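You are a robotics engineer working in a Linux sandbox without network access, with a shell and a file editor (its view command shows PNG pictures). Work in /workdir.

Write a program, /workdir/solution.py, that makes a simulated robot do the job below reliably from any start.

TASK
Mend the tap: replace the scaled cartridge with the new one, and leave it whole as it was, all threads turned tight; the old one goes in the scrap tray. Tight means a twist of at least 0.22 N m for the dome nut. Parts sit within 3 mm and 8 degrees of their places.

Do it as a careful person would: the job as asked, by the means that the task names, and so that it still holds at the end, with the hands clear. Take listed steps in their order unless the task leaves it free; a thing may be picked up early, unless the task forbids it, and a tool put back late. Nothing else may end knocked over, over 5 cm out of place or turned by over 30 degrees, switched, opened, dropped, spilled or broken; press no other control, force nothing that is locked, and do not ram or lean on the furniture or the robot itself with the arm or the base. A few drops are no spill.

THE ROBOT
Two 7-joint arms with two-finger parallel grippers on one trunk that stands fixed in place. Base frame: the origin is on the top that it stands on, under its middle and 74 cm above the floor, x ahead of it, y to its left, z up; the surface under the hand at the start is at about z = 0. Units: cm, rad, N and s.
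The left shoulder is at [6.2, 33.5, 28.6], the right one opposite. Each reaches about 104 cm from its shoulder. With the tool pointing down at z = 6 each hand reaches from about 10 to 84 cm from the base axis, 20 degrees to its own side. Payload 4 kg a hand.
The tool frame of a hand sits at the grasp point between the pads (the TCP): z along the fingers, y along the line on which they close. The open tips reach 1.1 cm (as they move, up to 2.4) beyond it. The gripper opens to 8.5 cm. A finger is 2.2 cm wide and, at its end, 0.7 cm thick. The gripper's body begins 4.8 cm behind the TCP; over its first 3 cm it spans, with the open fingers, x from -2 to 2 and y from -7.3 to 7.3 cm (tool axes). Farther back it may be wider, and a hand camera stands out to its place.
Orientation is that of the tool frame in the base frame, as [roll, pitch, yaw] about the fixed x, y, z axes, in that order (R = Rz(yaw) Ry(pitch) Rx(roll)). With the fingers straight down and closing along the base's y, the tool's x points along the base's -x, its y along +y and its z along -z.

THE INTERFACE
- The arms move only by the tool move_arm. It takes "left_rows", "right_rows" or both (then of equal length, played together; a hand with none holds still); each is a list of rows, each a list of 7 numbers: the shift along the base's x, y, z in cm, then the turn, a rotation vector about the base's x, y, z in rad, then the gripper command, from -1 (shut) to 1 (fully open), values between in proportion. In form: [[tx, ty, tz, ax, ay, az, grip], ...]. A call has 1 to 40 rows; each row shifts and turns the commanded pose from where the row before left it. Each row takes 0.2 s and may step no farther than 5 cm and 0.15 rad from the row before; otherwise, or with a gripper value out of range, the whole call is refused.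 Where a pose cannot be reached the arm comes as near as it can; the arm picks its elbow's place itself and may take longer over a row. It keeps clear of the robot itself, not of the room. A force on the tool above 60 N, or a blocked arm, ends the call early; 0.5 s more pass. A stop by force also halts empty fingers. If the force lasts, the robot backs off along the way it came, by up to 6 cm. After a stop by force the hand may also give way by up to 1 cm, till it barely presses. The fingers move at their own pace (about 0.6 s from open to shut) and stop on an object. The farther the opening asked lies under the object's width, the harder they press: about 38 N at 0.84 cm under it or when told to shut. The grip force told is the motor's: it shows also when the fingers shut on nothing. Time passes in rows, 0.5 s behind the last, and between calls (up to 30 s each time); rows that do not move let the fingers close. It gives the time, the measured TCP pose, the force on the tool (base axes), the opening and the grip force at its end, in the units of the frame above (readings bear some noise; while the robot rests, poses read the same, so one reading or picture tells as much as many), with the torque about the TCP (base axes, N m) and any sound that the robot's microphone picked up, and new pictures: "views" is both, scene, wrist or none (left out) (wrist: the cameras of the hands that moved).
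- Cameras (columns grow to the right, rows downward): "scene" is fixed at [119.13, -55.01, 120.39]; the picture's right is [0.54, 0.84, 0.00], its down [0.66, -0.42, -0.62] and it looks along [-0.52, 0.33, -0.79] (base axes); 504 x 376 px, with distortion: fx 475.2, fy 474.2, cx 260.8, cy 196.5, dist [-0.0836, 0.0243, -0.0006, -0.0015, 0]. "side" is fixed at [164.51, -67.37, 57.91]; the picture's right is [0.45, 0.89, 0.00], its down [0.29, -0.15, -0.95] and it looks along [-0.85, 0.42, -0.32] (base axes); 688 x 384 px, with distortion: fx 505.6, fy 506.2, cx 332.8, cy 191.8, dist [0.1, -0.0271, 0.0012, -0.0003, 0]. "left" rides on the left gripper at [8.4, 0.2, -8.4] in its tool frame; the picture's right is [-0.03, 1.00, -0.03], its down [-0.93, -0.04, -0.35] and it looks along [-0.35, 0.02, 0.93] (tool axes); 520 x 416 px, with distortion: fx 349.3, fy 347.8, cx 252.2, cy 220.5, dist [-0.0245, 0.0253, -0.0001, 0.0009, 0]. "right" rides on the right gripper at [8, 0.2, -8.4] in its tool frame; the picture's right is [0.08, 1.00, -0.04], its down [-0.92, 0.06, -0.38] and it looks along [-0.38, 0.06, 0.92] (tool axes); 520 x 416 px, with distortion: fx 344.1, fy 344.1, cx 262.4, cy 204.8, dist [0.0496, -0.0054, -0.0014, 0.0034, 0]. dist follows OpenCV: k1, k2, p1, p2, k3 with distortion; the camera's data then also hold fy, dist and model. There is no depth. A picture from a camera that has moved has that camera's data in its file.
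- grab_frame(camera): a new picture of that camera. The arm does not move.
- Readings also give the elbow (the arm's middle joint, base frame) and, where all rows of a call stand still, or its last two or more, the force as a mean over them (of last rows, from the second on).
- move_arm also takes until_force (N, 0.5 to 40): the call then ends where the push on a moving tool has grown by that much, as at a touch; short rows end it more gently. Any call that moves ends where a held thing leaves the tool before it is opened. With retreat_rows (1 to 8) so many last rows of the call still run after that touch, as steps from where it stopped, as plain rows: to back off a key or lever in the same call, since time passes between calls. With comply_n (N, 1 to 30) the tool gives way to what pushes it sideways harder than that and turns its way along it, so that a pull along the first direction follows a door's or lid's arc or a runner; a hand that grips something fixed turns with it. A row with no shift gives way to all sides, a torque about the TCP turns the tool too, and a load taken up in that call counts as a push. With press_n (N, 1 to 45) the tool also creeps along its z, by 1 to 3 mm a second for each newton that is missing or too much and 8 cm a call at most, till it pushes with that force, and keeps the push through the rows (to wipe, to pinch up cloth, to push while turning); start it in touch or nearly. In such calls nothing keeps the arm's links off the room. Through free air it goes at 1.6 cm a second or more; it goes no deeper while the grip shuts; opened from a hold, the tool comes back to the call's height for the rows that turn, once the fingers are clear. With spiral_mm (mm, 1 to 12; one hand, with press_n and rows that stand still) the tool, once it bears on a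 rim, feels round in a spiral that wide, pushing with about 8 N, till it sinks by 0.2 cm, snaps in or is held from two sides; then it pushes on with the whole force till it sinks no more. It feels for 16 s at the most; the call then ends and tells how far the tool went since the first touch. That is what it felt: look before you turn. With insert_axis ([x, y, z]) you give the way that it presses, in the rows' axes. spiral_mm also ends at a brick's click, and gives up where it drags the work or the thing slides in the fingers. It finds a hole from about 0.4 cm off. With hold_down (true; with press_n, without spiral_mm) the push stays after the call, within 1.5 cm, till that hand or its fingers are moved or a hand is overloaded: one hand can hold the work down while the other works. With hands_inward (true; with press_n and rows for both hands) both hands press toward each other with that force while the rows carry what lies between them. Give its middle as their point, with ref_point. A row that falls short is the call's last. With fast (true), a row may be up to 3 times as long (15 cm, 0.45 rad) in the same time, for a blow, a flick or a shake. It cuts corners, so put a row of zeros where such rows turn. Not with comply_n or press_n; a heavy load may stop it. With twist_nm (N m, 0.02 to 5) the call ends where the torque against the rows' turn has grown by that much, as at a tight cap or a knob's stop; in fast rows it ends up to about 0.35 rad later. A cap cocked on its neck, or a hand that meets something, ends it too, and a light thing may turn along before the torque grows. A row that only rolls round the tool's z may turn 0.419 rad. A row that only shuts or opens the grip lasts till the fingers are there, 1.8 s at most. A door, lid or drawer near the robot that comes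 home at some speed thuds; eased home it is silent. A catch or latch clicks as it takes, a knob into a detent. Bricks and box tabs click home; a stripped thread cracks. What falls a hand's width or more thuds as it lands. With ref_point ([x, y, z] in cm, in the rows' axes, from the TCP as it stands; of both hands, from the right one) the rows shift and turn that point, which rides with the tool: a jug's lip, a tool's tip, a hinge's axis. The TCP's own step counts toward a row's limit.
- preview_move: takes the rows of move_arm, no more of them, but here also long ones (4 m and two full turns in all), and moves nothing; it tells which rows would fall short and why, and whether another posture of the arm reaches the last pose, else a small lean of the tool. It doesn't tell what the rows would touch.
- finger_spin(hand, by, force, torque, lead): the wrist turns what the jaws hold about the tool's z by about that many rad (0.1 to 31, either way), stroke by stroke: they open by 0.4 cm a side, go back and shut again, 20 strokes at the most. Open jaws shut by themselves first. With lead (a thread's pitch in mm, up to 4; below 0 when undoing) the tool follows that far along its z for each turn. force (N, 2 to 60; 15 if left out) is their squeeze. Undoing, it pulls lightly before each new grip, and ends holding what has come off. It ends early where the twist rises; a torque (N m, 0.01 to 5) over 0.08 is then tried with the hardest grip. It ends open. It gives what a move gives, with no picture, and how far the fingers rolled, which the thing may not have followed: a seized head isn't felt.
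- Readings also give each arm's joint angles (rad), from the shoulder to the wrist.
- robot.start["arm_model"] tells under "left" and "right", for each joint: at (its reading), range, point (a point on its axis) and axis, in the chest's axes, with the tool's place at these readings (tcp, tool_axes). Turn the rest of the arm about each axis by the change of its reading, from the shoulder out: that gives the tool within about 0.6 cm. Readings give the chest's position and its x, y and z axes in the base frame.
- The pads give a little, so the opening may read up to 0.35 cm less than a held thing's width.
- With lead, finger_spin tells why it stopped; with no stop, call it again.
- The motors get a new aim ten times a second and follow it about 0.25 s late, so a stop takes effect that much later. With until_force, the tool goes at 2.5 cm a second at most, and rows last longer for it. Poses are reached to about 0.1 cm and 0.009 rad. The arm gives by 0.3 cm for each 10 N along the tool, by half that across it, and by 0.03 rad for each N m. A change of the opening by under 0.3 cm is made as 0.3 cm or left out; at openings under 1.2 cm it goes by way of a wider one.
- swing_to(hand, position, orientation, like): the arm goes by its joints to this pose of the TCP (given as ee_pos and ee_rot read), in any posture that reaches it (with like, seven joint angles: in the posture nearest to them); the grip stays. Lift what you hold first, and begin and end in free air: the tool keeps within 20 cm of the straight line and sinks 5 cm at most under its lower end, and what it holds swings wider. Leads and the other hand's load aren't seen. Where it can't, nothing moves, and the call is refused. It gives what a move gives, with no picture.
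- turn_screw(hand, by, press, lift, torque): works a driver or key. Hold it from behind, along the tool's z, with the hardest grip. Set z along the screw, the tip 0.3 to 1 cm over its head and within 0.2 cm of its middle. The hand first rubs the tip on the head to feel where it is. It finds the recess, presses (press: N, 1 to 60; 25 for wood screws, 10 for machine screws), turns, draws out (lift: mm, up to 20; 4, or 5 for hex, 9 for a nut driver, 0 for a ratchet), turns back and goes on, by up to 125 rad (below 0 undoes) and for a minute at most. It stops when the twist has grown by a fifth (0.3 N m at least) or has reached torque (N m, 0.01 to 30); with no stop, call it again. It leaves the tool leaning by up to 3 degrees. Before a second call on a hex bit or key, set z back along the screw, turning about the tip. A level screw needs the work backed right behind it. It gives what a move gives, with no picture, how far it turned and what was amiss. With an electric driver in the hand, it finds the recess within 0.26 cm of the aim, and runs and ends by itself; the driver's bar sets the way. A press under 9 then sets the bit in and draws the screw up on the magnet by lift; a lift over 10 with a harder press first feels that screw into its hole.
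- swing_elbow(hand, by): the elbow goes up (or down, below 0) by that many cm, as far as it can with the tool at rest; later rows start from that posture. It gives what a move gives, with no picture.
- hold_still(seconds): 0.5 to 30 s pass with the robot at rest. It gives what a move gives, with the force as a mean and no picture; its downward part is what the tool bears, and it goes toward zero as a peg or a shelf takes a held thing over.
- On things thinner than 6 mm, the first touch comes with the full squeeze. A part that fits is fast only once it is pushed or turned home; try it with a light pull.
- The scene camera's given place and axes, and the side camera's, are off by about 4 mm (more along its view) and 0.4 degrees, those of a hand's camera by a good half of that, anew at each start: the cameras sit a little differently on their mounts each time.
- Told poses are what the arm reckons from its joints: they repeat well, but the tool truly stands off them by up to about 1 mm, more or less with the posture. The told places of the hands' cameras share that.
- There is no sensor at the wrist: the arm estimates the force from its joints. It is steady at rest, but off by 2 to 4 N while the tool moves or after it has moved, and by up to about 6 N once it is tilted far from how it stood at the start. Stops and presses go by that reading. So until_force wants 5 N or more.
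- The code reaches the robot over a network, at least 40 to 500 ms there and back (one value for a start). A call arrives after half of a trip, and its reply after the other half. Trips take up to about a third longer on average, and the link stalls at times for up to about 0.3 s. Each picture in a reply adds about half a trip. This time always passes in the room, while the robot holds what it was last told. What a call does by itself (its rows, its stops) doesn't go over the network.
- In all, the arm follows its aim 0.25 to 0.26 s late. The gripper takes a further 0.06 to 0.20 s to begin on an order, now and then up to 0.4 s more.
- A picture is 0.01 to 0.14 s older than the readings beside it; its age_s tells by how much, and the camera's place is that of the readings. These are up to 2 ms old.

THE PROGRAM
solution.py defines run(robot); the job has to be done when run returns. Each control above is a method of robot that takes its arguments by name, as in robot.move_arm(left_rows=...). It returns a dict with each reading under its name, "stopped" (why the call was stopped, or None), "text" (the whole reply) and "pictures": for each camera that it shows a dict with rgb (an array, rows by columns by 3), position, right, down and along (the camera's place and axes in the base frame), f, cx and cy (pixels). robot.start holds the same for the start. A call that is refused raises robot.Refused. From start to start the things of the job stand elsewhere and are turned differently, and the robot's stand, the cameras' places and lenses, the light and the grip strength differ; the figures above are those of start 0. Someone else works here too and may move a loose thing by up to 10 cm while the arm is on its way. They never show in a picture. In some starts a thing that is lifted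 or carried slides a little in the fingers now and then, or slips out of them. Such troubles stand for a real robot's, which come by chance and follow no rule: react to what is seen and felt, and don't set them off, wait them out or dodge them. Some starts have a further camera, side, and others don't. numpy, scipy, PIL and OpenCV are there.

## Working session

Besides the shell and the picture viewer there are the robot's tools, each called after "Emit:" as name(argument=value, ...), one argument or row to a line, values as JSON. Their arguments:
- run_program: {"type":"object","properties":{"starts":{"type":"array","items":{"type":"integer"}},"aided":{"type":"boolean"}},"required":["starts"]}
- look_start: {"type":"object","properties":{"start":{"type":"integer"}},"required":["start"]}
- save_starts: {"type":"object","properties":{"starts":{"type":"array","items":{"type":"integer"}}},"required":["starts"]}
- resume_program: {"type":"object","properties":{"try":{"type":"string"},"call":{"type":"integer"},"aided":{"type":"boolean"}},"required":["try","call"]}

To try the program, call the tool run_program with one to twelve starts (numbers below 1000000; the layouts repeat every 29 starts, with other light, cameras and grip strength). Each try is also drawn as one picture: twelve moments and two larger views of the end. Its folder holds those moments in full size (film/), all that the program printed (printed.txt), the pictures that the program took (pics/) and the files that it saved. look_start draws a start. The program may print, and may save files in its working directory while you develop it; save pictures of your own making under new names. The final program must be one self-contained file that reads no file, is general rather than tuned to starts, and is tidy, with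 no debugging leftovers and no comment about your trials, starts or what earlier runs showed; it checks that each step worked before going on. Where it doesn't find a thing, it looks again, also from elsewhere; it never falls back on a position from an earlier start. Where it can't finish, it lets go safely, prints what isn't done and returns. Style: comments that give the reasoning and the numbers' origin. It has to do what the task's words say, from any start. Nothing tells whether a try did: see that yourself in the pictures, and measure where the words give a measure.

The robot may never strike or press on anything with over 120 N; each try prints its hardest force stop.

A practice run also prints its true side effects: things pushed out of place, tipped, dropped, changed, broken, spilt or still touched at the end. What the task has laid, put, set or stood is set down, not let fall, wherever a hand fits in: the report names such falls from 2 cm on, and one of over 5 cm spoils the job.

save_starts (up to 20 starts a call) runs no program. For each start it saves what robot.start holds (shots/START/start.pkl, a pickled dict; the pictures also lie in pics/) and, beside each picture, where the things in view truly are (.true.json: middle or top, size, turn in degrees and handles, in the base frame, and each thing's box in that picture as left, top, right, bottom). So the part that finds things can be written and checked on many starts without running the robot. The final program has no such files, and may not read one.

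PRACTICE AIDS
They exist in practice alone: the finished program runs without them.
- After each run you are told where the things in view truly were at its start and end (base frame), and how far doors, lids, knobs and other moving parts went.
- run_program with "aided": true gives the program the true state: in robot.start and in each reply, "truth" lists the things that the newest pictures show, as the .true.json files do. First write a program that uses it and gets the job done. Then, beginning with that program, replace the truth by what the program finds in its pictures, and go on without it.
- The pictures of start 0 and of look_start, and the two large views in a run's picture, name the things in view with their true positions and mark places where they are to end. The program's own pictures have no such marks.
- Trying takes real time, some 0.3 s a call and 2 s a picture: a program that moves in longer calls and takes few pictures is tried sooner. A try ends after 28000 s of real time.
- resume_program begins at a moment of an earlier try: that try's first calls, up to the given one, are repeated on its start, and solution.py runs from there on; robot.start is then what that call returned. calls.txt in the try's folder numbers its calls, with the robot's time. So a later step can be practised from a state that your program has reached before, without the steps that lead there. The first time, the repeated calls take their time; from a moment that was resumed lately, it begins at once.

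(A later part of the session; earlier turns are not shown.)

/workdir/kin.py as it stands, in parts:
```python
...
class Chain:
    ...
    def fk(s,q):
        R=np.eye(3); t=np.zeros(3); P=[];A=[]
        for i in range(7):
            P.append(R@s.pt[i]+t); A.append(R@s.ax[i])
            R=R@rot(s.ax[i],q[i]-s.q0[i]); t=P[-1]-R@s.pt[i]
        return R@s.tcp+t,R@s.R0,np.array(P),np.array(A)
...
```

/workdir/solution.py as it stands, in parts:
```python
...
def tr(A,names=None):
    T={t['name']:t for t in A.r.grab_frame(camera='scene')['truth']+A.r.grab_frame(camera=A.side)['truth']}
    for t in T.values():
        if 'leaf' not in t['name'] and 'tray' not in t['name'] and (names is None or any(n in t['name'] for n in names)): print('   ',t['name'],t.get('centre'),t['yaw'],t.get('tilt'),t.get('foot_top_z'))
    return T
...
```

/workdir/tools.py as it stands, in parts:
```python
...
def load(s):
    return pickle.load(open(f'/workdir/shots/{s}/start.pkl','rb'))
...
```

View /workdir/v/r2.png

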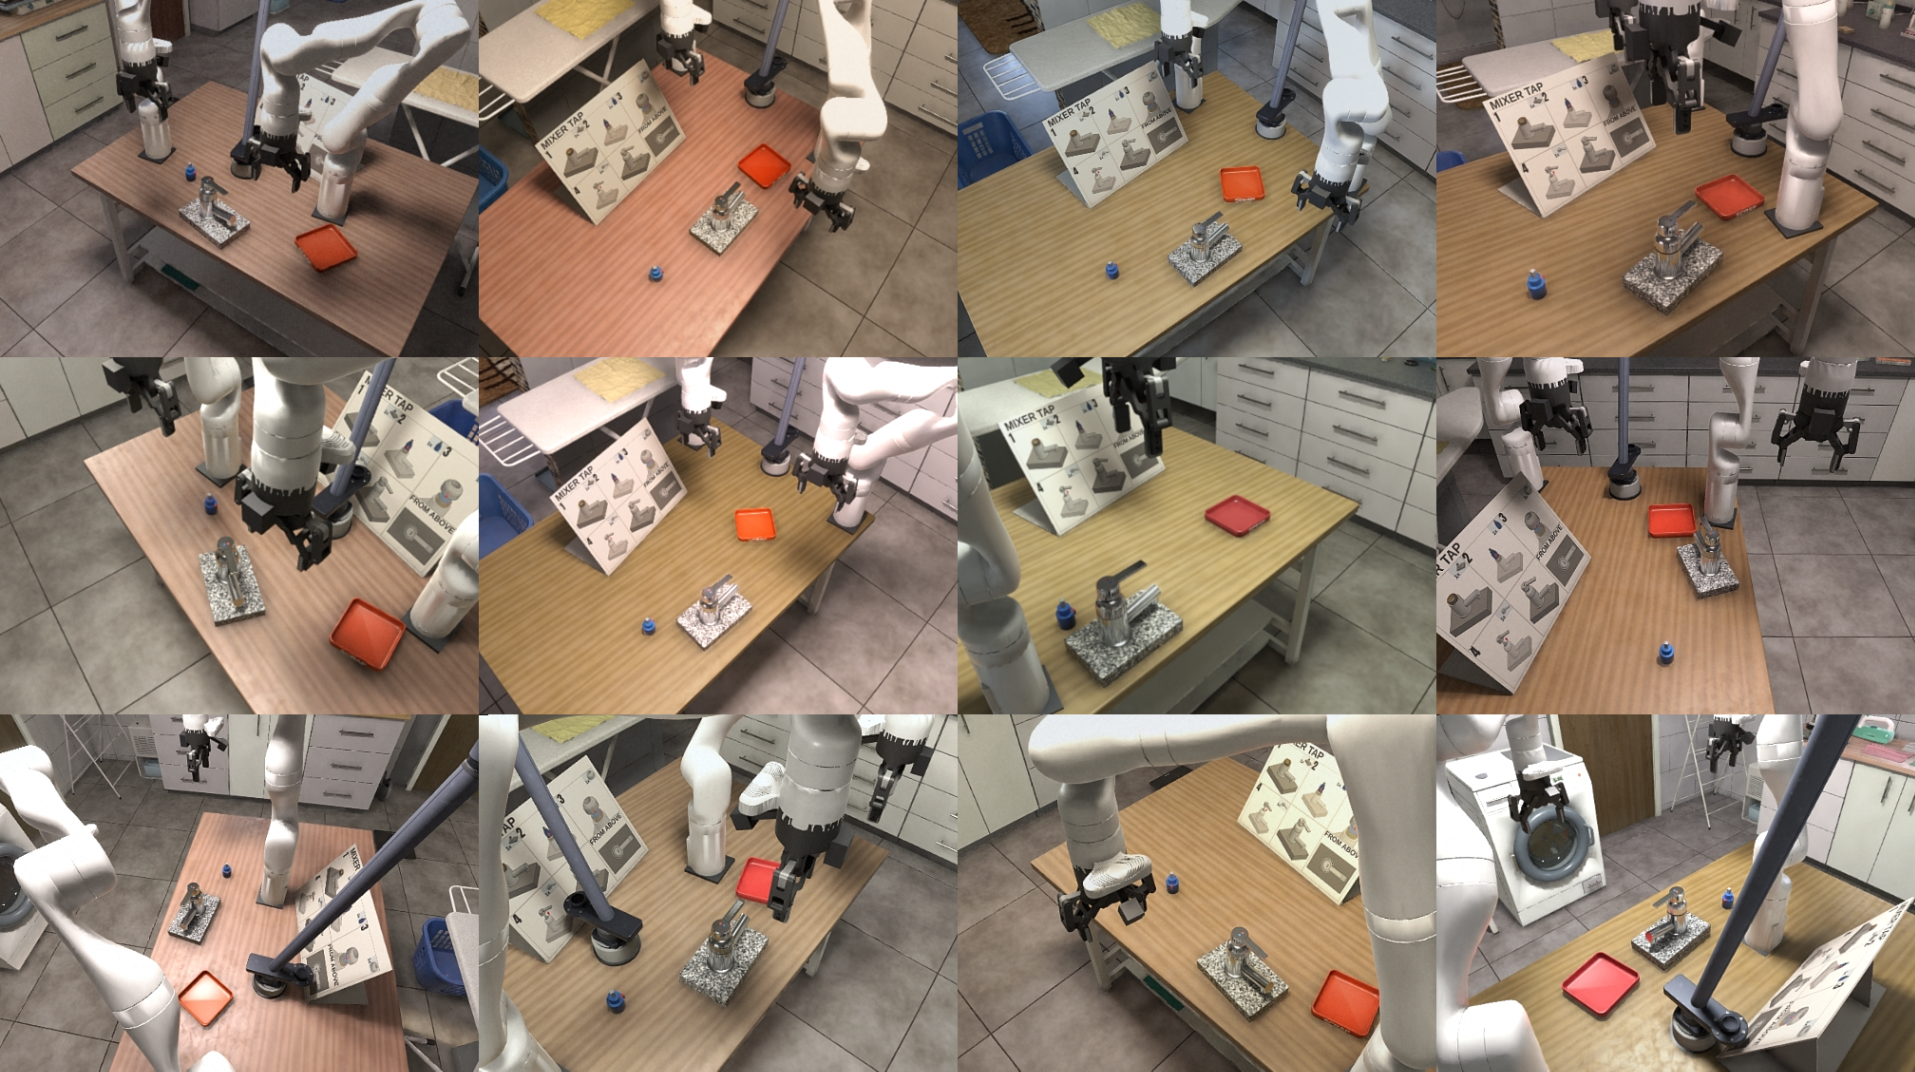

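```bash
mkdir -p /workdir/src && cd /workdir/src && cat > a_head.py <<'EOF'
"""Mend the mixer tap: change its scaled cartridge for the new one."""
import itertools

import cv2
import numpy as np
from scipy.optimize import least_squares, minimize
from scipy.spatial.distance import cdist
from scipy.spatial.transform import Rotation

UP = np.array([0.0, 0.0, 1.0])
DEG = np.pi / 180


class Failed(Exception):
    """A step did not work; the message says what was seen or felt."""


# ---------------------------------------------------------------- geometry

def turn(vector):
    return Rotation.from_rotvec(vector).as_matrix()


def turn_z(angle):
    return turn(angle * UP)


def heading(angle):
    return np.stack([np.cos(angle), np.sin(angle), np.zeros_like(angle)], axis=-1)


def bearing(vector):
    return np.arctan2(vector[1], vector[0])


def wrap(angle):
    return (angle + np.pi) % (2 * np.pi) - np.pi


def flat_distance(a, b):
    return np.linalg.norm((np.asarray(a) - b)[..., :2], axis=-1)


def at_height(point, z):
    return np.array([point[0], point[1], z])


def tool_axes(roll, lean=0.0, lean_to=0.0):
    """Fingers down and the camera toward `roll`; then the wrist leans toward `lean_to`."""
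    return turn(lean * heading(lean_to + np.pi / 2)) @ turn_z(roll) @ np.diag([1.0, -1.0, -1.0])


def balls(start, end, radius):
    """A rod as rows of (x, y, z, radius)."""
    count = int(np.linalg.norm(np.subtract(end, start)) / radius) + 2
    return np.c_[np.linspace(start, end, count), np.full(count, radius)]


def gap(first, second):
    """The least distance between two sets of balls."""
    return (cdist(first[:, :3], second[:, :3]) - first[:, 3:] - second[:, 3]).min()

EOF
cat > b_view.py <<'EOF'

# ---------------------------------------------------------------- pictures

class View:
    """A picture with its camera: `axes` holds right, down and along as columns."""

    def __init__(self, picture):
        self.rgb = np.asarray(picture["rgb"], np.float32)
        self.position = np.array(picture["position"], float)
        self.axes = np.array([picture["right"], picture["down"], picture["along"]], float).T
        self.focal = np.array([picture["f"], picture.get("fy", picture["f"])], float)
        self.centre = np.array([picture["cx"], picture["cy"]], float)
        self.dist = np.array(picture.get("dist", np.zeros(5)), float)

EOF
cat > c_arm.py <<'EOF'

# ---------------------------------------------------------------- the arms

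OPEN = 8.5


class Arm:
    """One arm. Rows go on from the commanded pose, not the measured one, so both are kept."""

    def __init__(self, robot, side):
        self.robot, self.side = robot, side
        model = robot.start["arm_model"][side]
        joints = np.array(model["point"]) + robot.start["chest position"]
        tcp = np.array(model["tcp"]) + robot.start["chest position"]
        self.shoulder = at_height(joints[0], joints[1][2])
        self.upper, self.fore, self.hand = np.linalg.norm(
            np.diff([joints[1], joints[3], joints[5], tcp], axis=0), axis=1)
        self.mirror = np.sign(model["axis"][0][2])
        self.limits = np.array(model["range"]).T
        self.mount = np.zeros(6)
        self.read(robot.start)
        self.aim, self.aim_axes = self.position, self.axes
        self.opening = min(self.width, OPEN)

    def read(self, reply):
        self.position = np.array(reply[self.side + "_ee_pos"], float)
        self.axes = Rotation.from_euler("xyz", reply[self.side + "_ee_rot"]).as_matrix()
        self.force = np.array(reply[self.side + "_force"], float)
        self.width = reply[self.side + "_grip_width"]
        self.joints = np.array(reply[self.side + "_joint angles"], float)

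    def picture(self):
        reply = self.robot.grab_frame(camera=self.side)
        self.read(reply)
        return View(reply["pictures"][self.side])

    # What the arm can reach

    def outward(self, point):
        return bearing(point - self.shoulder)

    def posture(self, point, axes):
        """Elbow-up joint angles for a pose, their room to the limits (rad), and the elbow."""
        span = point - self.hand * axes[:, 2] - self.shoulder
        length, azimuth = np.linalg.norm(span), bearing(span)
        cosine = (length ** 2 - self.upper ** 2 - self.fore ** 2) / (2 * self.upper * self.fore)
        bend = np.arccos(np.clip(cosine, -1, 1))
        pitch = np.arccos(span[2] / length) - np.arctan2(
            self.fore * np.sin(bend), self.upper + self.fore * np.cos(bend))
        wrist = (turn_z(azimuth) @ turn([0, pitch + bend, 0])).T @ axes @ turn_z(np.pi)
        first, middle, last = bearing(wrist[:, 2]), np.arccos(np.clip(wrist[2, 2], -1, 1)), bearing(
            wrist[2] * [-1, 1, 1])
        signs = np.array([self.mirror, 1, -self.mirror, 1, -self.mirror, 1, -self.mirror])
        choices = [signs * wrap(np.array([azimuth, pitch, 0, bend, *hand]))
                   for hand in ((first, middle, last), (first + np.pi, -middle, last + np.pi))]
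        room = [np.min([angles - self.limits[0], self.limits[1] - angles] - JOINT_RESERVE)
                for angles in choices]
        elbow = self.shoulder + self.upper * (np.sin(pitch) * heading(azimuth) + np.cos(pitch) * UP)
        return choices[np.argmax(room)], max(room), elbow

    def reaches(self, point, axes, rise=0.0):
        return all(self.posture(point + z * UP, axes)[1] > 0 for z in (0.0, rise))

    def least_lean(self, point, roll=None, rise=0.0):
        """The most upright tool that reaches the point, and `rise` above it."""
        out = self.outward(point)
        for lean in sorted(range(-45, 46, 3), key=abs):
            axes = tool_axes(out if roll is None else roll, lean * DEG, out)
            if self.reaches(point, axes, rise):
                return axes
        raise Failed(f"the {self.side} hand cannot reach {np.round(point)}")

    def links(self, point, axes):
        """The arm down to the middle of the hand, as balls; its tubes are about 10 cm thick."""
        corners = [at_height(self.shoulder, 0), self.shoulder, self.posture(point, axes)[2],
                   point - self.hand * axes[:, 2], point - 20 * axes[:, 2]]
        return np.vstack([balls(a, b, 5.0) for a, b in zip(corners, corners[1:])])

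    def body(self, point, axes):
        return np.vstack([self.links(point, axes), hand_balls(point, axes)])

    # Moves

    def move(self, point=None, axes=None, step=2.0, turn_step=0.14, **options):
        """Go along a straight line; gives the reply."""
        shift = np.zeros(3) if point is None else point - self.aim
        spin = np.zeros(3) if axes is None else Rotation.from_matrix(axes @ self.aim_axes.T).as_rotvec()
        count = max(np.linalg.norm(shift) / step, np.linalg.norm(spin) / turn_step)
        count = int(np.clip(np.ceil(count), 1, 40))
        # The robot drops steps under 0.1 mm, so the running sum is what gets rounded.
        steps = np.diff(np.round(np.linspace(0, shift, count + 1), 2), axis=0)
        grip = 2 * self.opening / OPEN - 1
        rows = [[float(value) for value in (*part, *spin / count, grip)] for part in steps]
        reply = self.robot.move_arm(**{self.side + "_rows": rows}, **options)
        self.read(reply)
        if reply["stopped"] or "press_n" in options:
            self.aim, self.aim_axes = self.position, self.axes
        else:
            self.aim, self.aim_axes = self.aim + steps.sum(axis=0), turn(spin) @ self.aim_axes
        if not options and (reply["stopped"] or "out of reach" in reply["text"]):
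            raise Failed(f"the {self.side} arm fell short: {reply['stopped'] or 'out of reach'}")
        return reply

    def jaws(self, opening):
        self.opening = float(np.clip(opening, 0, OPEN))
        self.move()

    def swing(self, point, axes):
        """Go by the joints into the elbow-up posture, which the planning assumes."""
        reply = self.robot.swing_to(
            hand=self.side, position=point.tolist(), like=self.posture(point, axes)[0].tolist(),
            orientation=Rotation.from_matrix(axes).as_euler("xyz").tolist())
        self.read(reply)
        if reply["stopped"]:
            self.aim, self.aim_axes = self.position, self.axes
            raise Failed(f"the {self.side} arm was stopped: {reply['stopped']}")
        self.aim, self.aim_axes = point, axes

    def travel(self, point, axes):
        """Swing in an arc round the shoulder, in hops short enough not to sag."""
        start, start_axes = self.aim, self.aim_axes
        out = self.outward(start)
        sweep = wrap(self.outward(point) - out)
        radii = flat_distance([start, point], self.shoulder)
        # Leans and rolls are blended as seen from the shoulder, which keeps the wrist off its stop.
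        ends = [Rotation.from_matrix(turn_z(-azimuth) @ frame @ tool_axes(0)).as_euler("zyx")
                for azimuth, frame in ((out, start_axes), (out + sweep, axes))]
        hops = int(max(np.hypot(sweep * radii.mean(), radii[1] - radii[0]) / 25,
                       np.abs(ends[1] - ends[0])[1:].max() / 0.5)) + 1
        for share in np.arange(1, hops) / hops:
            azimuth = out + share * sweep
            via = self.shoulder + np.interp(share, [0, 1], radii) * heading(azimuth)
            via[2] = max(start[2], point[2])
            blend = Rotation.from_euler("zyx", ends[0] + share * (ends[1] - ends[0])).as_matrix()
            via_axes = turn_z(azimuth) @ blend @ tool_axes(0)
            if self.reaches(via, via_axes):
                self.swing(via, via_axes)
        self.swing(point, axes)


# Kept from the lower and upper joint limits (rad). The elbow stays bent enough to be steered,
# and the last joint has room for the few degrees that the planar arm model leaves out.
JOINT_RESERVE = np.array([[0.2, 0.1, 0, 0.45, 0.2, 0.1, 0.25], [0.2, 0.1, 0, 0.08, 0.2, 0.1, 0.25]])


def hand_balls(point, axes):
    """Fingers, knuckles, palm and camera, from the gripper's given sizes."""
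    rods = [([0, -3, 0], [0, 3, 0], 2.0), ([0, -5, -6], [0, 5, -6], 2.3),
            ([-1, 0, -11], [0, 0, -20], 5.0), ([8, 0, -10], [6, 0, -14], 3.3)]
    return np.vstack([balls(point + axes @ a, point + axes @ b, radius) for a, b, radius in rods])

EOF
cat > dev.py <<'EOF'

# ======================================================= DEV WRAPPER
import pickle, sys, time as _time, traceback
class Proxy:
    def __init__(s,r):
        s.r=r; s.start=dict(r.start); s.Refused=r.Refused; s.n=0; s.T={}; s.calls=0; s.upd(r.start); s.log=open('log.txt','w')
        pickle.dump(dict(r.start),open('start.pkl','wb'))
    def upd(s,rep):
        for t in rep.get('truth') or []: s.T[t['name']]=t
    def __getattr__(s,name):
        f=getattr(s.r,name)
        def g(**k):
            fr=sys._getframe(1); st=[]
            while fr and fr.f_code.co_name not in('run','_run0'):
                if not fr.f_code.co_name.startswith('<'): st.append(fr.f_code.co_name)
                fr=fr.f_back
            st=st[::-1]; s.calls+=1
            try: rep=f(**k)
            except s.Refused as e:
                print(s.calls,'REFUSED',name,'/'.join(st),str(e)[:300],{a:np.round(b,2).tolist() for a,b in k.items() if a in('position','like')},file=s.log,flush=True); raise
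            s.upd(rep)
            h=k.get('hand') or k.get('camera') or ('left' if 'left_rows' in k else 'right')
            tag=''
            if name=='grab_frame':
                tag='%03d_%s'%(s.n,'-'.join(x for x in st if x!='picture')); s.n+=1
                P=dict(rep['pictures'][h]); P['rgb']=cv2.imencode('.png',np.asarray(P['rgb']))[1]
                pickle.dump(dict(P=P,cam=h,truth=rep.get('truth'),pos=rep.get(h+'_ee_pos'),rot=rep.get(h+'_ee_rot'),width=rep.get(h+'_grip_width')),open(tag+'.pkl','wb'))
            if h in('left','right') and h+'_ee_pos' in rep:
                ex=[l[:230] for l in rep['text'].split('\n') if l and not l.startswith(('left_','right_','chest','time_s')) and 'joints allow' not in l and 'as much as was asked; the' not in l and name!='grab_frame']
                R=Rotation.from_euler('xyz',rep[h+'_ee_rot']).as_matrix()
                print(s.calls,rep['time_s'],'/'.join(st[-3:]),h[0],rep[h+'_ee_pos'],'roll',round(bearing(R[:,0])/DEG,1),'F',rep[h+'_force'],'T',rep[h+'_wrist_torque'][2],'w',rep[h+'_grip_width'],
                      np.round(rep[h+'_joint angles'],1).tolist() if name=='swing_to' else '',{a:b for a,b in k.items() if a in('until_force','press_n','twist_nm','spiral_mm')} or '',tag[:3],ex or '',file=s.log,flush=True)
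            return rep
        return g
_run0=run
def run(robot):
    global PX,print
    PX=Proxy(robot); t=_time.process_time()
    try: _run0(PX)
    except Exception: print(traceback.format_exc())
    print('calls',PX.calls,'pics',PX.n,'cpu',round(_time.process_time()-t))
def note(*a):
    a=[np.round(x,2).tolist() if isinstance(x,(np.ndarray,float,np.floating)) else x for x in a]
    print('##',*a,file=PX.log,flush=True)
EOF
cd /workdir && cat > t1.py <<'EOF'
import sys
exec(open('src/a_head.py').read()+open('src/b_view.py').read()+open('src/c_arm.py').read())
from tools import load
from kin import Chain
class Rb: start=load(0)
rng=np.random.default_rng(0)
for side in('left','right'):
    A=Arm(Rb,side); C=Chain(Rb.start,side); print(A.shoulder,A.upper,A.fore,A.hand)
    for i in range(6):
        p=np.array([rng.uniform(30,60),rng.uniform(-10,10),rng.uniform(5,30)]); R=tool_axes(rng.uniform(-2,2),rng.uniform(0,.8)*(i>1),rng.uniform(-3,3))
        q,m,e=A.posture(p,R); t,Q,P,_=C.fk(q)
        print(q.round(2),round(m,2),(t-p).round(1),Rotation.from_matrix(Q@R.T).as_rotvec().round(3),(P[3]-e).round(1))
    for z in (2.5,6,12,16,21,26,32,42):
        ok=[r for r in np.arange(5,80,.5) if A.reaches(at_height(A.shoulder+r*heading(0.),z),tool_axes(0))]; print(z,min(ok),max(ok))
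EOF
python t1.py
```

```text
[ 5.98 32.99 28.58] 42.07543463827794 31.44864226004042 30.950003231017604
[0.72 0.87 0.   1.35 0.   0.93 1.22] 0.86 [-0.1 -0.1  0. ] [ 0. -0. -0.] [0.3 0.4 0. ]
[ 0.59  0.58  0.    1.47  0.    1.1  -2.33] 0.47 [-0.1 -0.1  0. ] [ 0. -0. -0.] [0.3 0.5 0. ]
[ 0.5   1.34  0.    0.   -0.59  2.25  0.52] -0.48 [-6.1  3.1 -1.6] [-0. -0. -0.] [0.3 0.5 0. ]
[ 0.48  0.8   0.    1.72 -0.71  0.88  1.56] 0.73 [-0.1 -0.1  0. ] [ 0. -0. -0.] [0.2 0.5 0. ]
[ 0.41  0.67  0.    1.07 -0.53  1.56 -2.28] 0.38 [-0.  -0.1  0. ] [-0. -0. -0.] [0.2 0.5 0. ]
[ 0.75  1.15  0.    0.73  0.16  1.66 -1.65] 0.24 [-0.1 -0.1  0. ] [-0. -0. -0.] [0.4 0.4 0. ]
2.5 26.5 71.0
6 25.5 70.5
12 23.0 69.5
16 20.0 69.0
21 13.5 67.0
26 5.0 65.5
32 5.0 62.5
42 5.0 55.0
[  5.98 -33.01  28.58] 42.08793888990051 31.441040059132902 30.95003231016085
[ 0.81  0.63 -0.    1.04 -0.    1.47 -1.38] 0.47 [-0.1  0.1 -0. ] [-0.  0. -0.] [ 0.4 -0.4 -0. ]
[ 0.62  0.63 -0.    1.51 -0.    1.01  0.94] 0.94 [-0.1  0.1 -0. ] [-0.  0. -0.] [ 0.3 -0.4 -0. ]
[ 1.28  0.2  -0.    2.12 -2.07 -0.55 -0.06] 0.33 [-0.1  0.   0. ] [-0. -0.  0.] [ 0.5 -0.1 -0. ]
[ 0.68  0.35 -0.    1.97  0.07  0.64  0.45] 0.48 [-0.1  0.1 -0. ] [-0.  0.  0.] [ 0.3 -0.4 -0. ]
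[ 0.69  0.76 -0.    1.56  0.09  1.04 -0.43] 0.89 [-0.1  0.1 -0. ] [-0.  0.  0.] [ 0.3 -0.4 -0. ]
[ 1.23  0.72 -0.    1.49 -2.6  -1.12  0.04] 0.26 [-0.1  0.   0. ] [ 0. -0.  0.] [ 0.5 -0.2 -0. ]
2.5 26.5 71.0
6 25.5 70.5
12 23.0 69.5
16 20.0 69.0
21 13.5 67.0
26 5.0 65.5
32 5.0 62.5
42 5.0 55.0
```

```bash
cd /workdir && python - <<'EOF'
import re
s=open('src/c_arm.py').read()
old=s[s.index("        first, middle, last ="):s.index("    def reaches")]
new='''        hand = np.array([bearing(wrist[:, 2]), np.arccos(np.clip(wrist[2, 2], -1, 1)),
                         bearing(wrist[2] * [-1, 1, 1])])
        if abs(hand[0]) > 2.0:  # the flipped wrist gives the same pose with less twist
            hand = hand * [1, -1, 1] + [np.pi, 0, np.pi]
        signs = np.array([self.mirror, 1, -self.mirror, 1, -self.mirror, 1, -self.mirror])
        angles = signs * wrap(np.array([azimuth, pitch, 0, bend, *hand]))
        room = np.min([angles - self.limits[0], self.limits[1] - angles] - JOINT_RESERVE)
        elbow = self.shoulder + self.upper * (np.sin(pitch) * heading(azimuth) + np.cos(pitch) * UP)
        return angles, room, elbow

'''
open('src/c_arm.py','w').write(s.replace(old,new))
EOF
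cat > src/x_survey.py <<'EOF'
def run(robot):
    arms=[Arm(robot,'left'),Arm(robot,'right')]
    for arm in arms:
        arm.move(at_height(arm.aim,42))
    for arm in arms:
        p=np.array([42,np.sign(arm.shoulder[1])*22,42.])
        out=arm.outward(p); sg=np.sign(wrap(bearing(arm.axes[:,0])-out))
        for r in (2.1,0,-2.1):
            arm.swing(p,tool_axes(out+sg*r)); arm.picture()
    robot.grab_frame(camera='scene')
    T=robot.T; z0=T['mixer tap body']['foot_top_z'][0]; axis=at_height(T['dome nut']['centre'],z0+3); car=at_height(T['new cartridge']['centre'],z0+3)
    W=min(arms,key=lambda a:abs(flat_distance(axis,a.shoulder)-50)); H=arms[W is arms[0]]
    a=np.sign(H.shoulder[1])*1.2
    H.travel(at_height(H.shoulder+30*heading(a),40),tool_axes(a))
    out=W.outward(axis)
    W.travel(at_height(axis,36),W.least_lean(at_height(axis,36))); W.picture()
    for roll,lean,to,side in [(-2.1,0,0,0),(-2.1,.38,2.1+np.pi,0),(-2.1,.38,-2.1+np.pi,0),(0,0,0,-6),(0,0,0,6),(0,.38,np.pi,0),(2.1,0,0,0),(2.1,.38,np.pi,0)]:
        R=tool_axes(out+roll,lean,out+to); p=axis-21*R[:,2]+side*R[:,1]
        if W.reaches(p,R): W.swing(p,R); W.picture()
    key=T['new cartridge']['yaw']*DEG
    for roll in (None,key):
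        o=W.outward(car)
        if roll is not None: roll=o+np.clip(wrap(roll-o),-2.6,2.6)
        R=W.least_lean(car,roll,18); W.travel(car-18*R[:,2],R); W.picture()
        c2=at_height(T['new cartridge']['centre'],z0+3); print('car moved',c2-car); car=c2
EOF
cat src/a_head.py src/b_view.py src/c_arm.py src/x_survey.py src/dev.py > solution.py
```

```text
(no output)
```

Emit:
run_program(
  starts=[0,1,3,7],
  aided=true,
)

```text
start 0: the program ran to its end; ended at 5 s after 4 calls; force stops 0; side effects: none; picture: runs/018_start0/film.png
truly, at the start (base frame, cm): mixer tap body middle [59.0, -16.0, 5.4], turned 19.0 degrees; new cartridge middle [39.5, -16.4, 3.2], turned -15.0 degrees; dome nut middle [57.3, -16.6, 11.0], turned -52.0 degrees; tap lever middle [59.9, -15.7, 14.0], turned 19.0 degrees; scrap tray top [81.8, -3.4, 0.4], turned 16.0 degrees; mixer tap leaflet middle [45.0, 24.6, 13.3], turned 5.0 degrees
truly, at the end (base frame, cm): mixer tap body middle [59.0, -16.0, 5.4], turned 19.0 degrees; new cartridge middle [39.5, -16.4, 3.2], turned -15.0 degrees; dome nut middle [57.3, -16.6, 11.0], turned -52.0 degrees; tap lever middle [59.9, -15.7, 14.0], turned 19.0 degrees; scrap tray top [81.8, -3.4, 0.4], turned 16.0 degrees; mixer tap leaflet middle [45.0, 24.6, 13.3], turned 5.0 degrees
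Traceback (most recent call last):
  File "solution.py", line 291, in run
    try: _run0(PX)
         ~~~~~^^^^
  File "solution.py", line 236, in run
    arm.swing(p,tool_axes(out+sg*r)); arm.picture()
                                      ~~~~~~~~~~~^^
  File "solution.py", line 110, in picture
    self.read(reply)
    ~~~~~~~~~^^^^^^^
  File "solution.py", line 102, in read
    self.position = np.array(reply[self.side + "_ee_pos"], float)
                             ~~~~~^^^^^^^^^^^^^^^^^^^^^^^
KeyError: 'left_ee_pos'

calls 4 pics 1 cpu 0

start 1: the program ran to its end; ended at 9 s after 4 calls; force stops 0; side effects: none; picture: runs/018_start1/film.png
truly, at the start (base frame, cm): mixer tap body middle [27.7, 2.6, 5.1], turned 71.0 degrees; new cartridge middle [13.0, -14.5, 2.7], turned 90.0 degrees; dome nut middle [27.1, 0.7, 11.1], turned -84.0 degrees; tap lever middle [28.0, 3.6, 14.4], turned 71.0 degrees; scaled cartridge middle [27.1, 0.9, 11.3], turned 71.0 degrees; scrap tray top [22.5, 36.4, -0.3], turned 52.0 degrees; scrap tray middle [22.5, 36.4, 0.3], turned 52.0 degrees
truly, at the end (base frame, cm): mixer tap body middle [27.7, 2.6, 5.1], turned 71.0 degrees; new cartridge middle [13.0, -14.5, 2.7], turned 90.0 degrees; dome nut middle [27.1, 0.7, 11.1], turned -84.0 degrees; tap lever middle [28.0, 3.6, 14.4], turned 71.0 degrees; scaled cartridge middle [27.1, 0.9, 11.3], turned 71.0 degrees; scrap tray top [22.5, 36.4, -0.3], turned 52.0 degrees
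Traceback (most recent call last):
  File "solution.py", line 291, in run
    try: _run0(PX)
         ~~~~~^^^^
  File "solution.py", line 236, in run
    arm.swing(p,tool_axes(out+sg*r)); arm.picture()
                                      ~~~~~~~~~~~^^
  File "solution.py", line 110, in picture
    self.read(reply)
    ~~~~~~~~~^^^^^^^
  File "solution.py", line 102, in read
    self.position = np.array(reply[self.side + "_ee_pos"], float)
                             ~~~~~^^^^^^^^^^^^^^^^^^^^^^^
KeyError: 'left_ee_pos'

calls 4 pics 1 cpu 0

start 3: the program ran to its end; ended at 18 s after 4 calls; force stops 0; side effects: none; picture: runs/018_start3/film.png
truly, at the start (base frame, cm): mixer tap body middle [47.6, 24.6, 4.9], turned -177.0 degrees; new cartridge middle [72.2, 21.9, 2.6], turned 148.0 degrees; dome nut middle [49.5, 24.7, 10.6], turned -58.0 degrees; tap lever middle [46.6, 24.6, 13.7], turned -177.0 degrees; scrap tray top [23.8, 20.6, -0.2], turned 175.0 degrees; mixer tap leaflet middle [53.4, -14.1, 12.6], turned -175.0 degrees; scrap tray middle [23.8, 20.6, 0.5], turned 175.0 degrees
truly, at the end (base frame, cm): mixer tap body middle [47.6, 24.6, 4.9], turned -177.0 degrees; new cartridge middle [72.2, 21.9, 2.6], turned 148.0 degrees; dome nut middle [49.5, 24.7, 10.6], turned -58.0 degrees; tap lever middle [46.6, 24.6, 13.7], turned -177.0 degrees; scrap tray top [23.8, 20.6, -0.2], turned 175.0 degrees; mixer tap leaflet middle [53.4, -14.1, 12.6], turned -175.0 degrees
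Traceback (most recent call last):
  File "solution.py", line 291, in run
    try: _run0(PX)
         ~~~~~^^^^
  File "solution.py", line 236, in run
    arm.swing(p,tool_axes(out+sg*r)); arm.picture()
                                      ~~~~~~~~~~~^^
  File "solution.py", line 110, in picture
    self.read(reply)
    ~~~~~~~~~^^^^^^^
  File "solution.py", line 102, in read
    self.position = np.array(reply[self.side + "_ee_pos"], float)
                             ~~~~~^^^^^^^^^^^^^^^^^^^^^^^
KeyError: 'left_ee_pos'

calls 4 pics 1 cpu 0

start 7: the program ran to its end; ended at 17 s after 4 calls; force stops 0; side effects: none; picture: runs/018_start7/film.png
truly, at the start (base frame, cm): mixer tap body middle [38.9, 38.8, 4.9], turned -151.0 degrees; new cartridge middle [65.6, 34.0, 2.6], turned -142.0 degrees; dome nut middle [40.6, 39.7, 10.8], turned 175.0 degrees; tap lever middle [38.0, 38.3, 13.9], turned -151.0 degrees; scrap tray top [17.1, 20.6, -0.3], turned -169.0 degrees; mixer tap leaflet middle [48.7, -7.5, 12.6], turned -149.0 degrees; scrap tray middle [17.1, 20.6, 0.4], turned -169.0 degrees
truly, at the end (base frame, cm): mixer tap body middle [38.9, 38.8, 4.9], turned -151.0 degrees; new cartridge middle [65.6, 34.0, 2.6], turned -142.0 degrees; dome nut middle [40.6, 39.7, 10.8], turned 175.0 degrees; tap lever middle [38.0, 38.3, 13.9], turned -151.0 degrees; scrap tray top [17.1, 20.6, -0.3], turned -169.0 degrees; mixer tap leaflet middle [48.7, -7.5, 12.6], turned -149.0 degrees
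Traceback (most recent call last):
  File "solution.py", line 291, in run
    try: _run0(PX)
         ~~~~~^^^^
  File "solution.py", line 236, in run
    arm.swing(p,tool_axes(out+sg*r)); arm.picture()
                                      ~~~~~~~~~~~^^
  File "solution.py", line 110, in picture
    self.read(reply)
    ~~~~~~~~~^^^^^^^
  File "solution.py", line 102, in read
    self.position = np.array(reply[self.side + "_ee_pos"], float)
                             ~~~~~^^^^^^^^^^^^^^^^^^^^^^^
KeyError: 'left_ee_pos'

calls 4 pics 1 cpu 0
```

```bash
cd /workdir && cat runs/018_start3/log.txt && python - <<'EOF'
s=open('src/c_arm.py').read()
s=s.replace('''        reply = self.robot.grab_frame(camera=self.side)
        self.read(reply)
        return View(reply["pictures"][self.side])''','''        return View(self.robot.grab_frame(camera=self.side)["pictures"][self.side])''')
open('src/c_arm.py','w').write(s)
s=open('src/dev.py').read()
s=s.replace("            s.upd(rep)\n","            s.upd(rep); s.last.update(rep)\n").replace("s.n=0;","s.n=0; s.last=dict(r.start);")
s=s.replace("pos=rep.get(h+'_ee_pos'),rot=rep.get(h+'_ee_rot'),width=rep.get(h+'_grip_width')","pos=s.last.get(h+'_ee_pos'),rot=s.last.get(h+'_ee_rot'),width=s.last.get(h+'_grip_width')")
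s=s.replace("            if h in('left','right') and h+'_ee_pos' in rep:","                print(s.calls,'PIC',tag,s.tr(rep),file=s.log,flush=True)\n            elif h+'_ee_pos' in rep:")
s=s.replace("    def __getattr__","""    def tr(s,rep):
        o=[]
        for t in rep.get('truth') or []:
            v=(t.get('centre') or t.get('top'),t['yaw'],t.get('tilt')); n=t['name']+str('top' in t)
            if s.__dict__.setdefault('seen',{}).get(n)!=v: o.append('%s %s y%s t%s'%(t['name'].replace('mixer tap ',''),*v))
            s.seen[n]=v
        return ' | '.join(o)
    def __getattr__""")
open('src/dev.py','w').write(s)
EOF
cat src/a_head.py src/b_view.py src/c_arm.py src/x_survey.py src/dev.py > solution.py
```

```text
1 1.9 move l [45.81, 48.7, 42.04] roll -180.0 F [-0.3, 0.3, -0.3] T -0.08 w 8.53    
2 3.5 move r [37.63, -0.26, 41.98] roll -180.0 F [0.4, 0.1, 1.0] T -0.08 w 8.53    
3 17.6 swing l [42.03, 21.97, 41.98] roll -137.0 F [-0.2, 0.8, -0.1] T -0.14 w 8.53 [0.2, 0.2, -0.1, 1.3, 0.0, 1.7, 2.1]   
```

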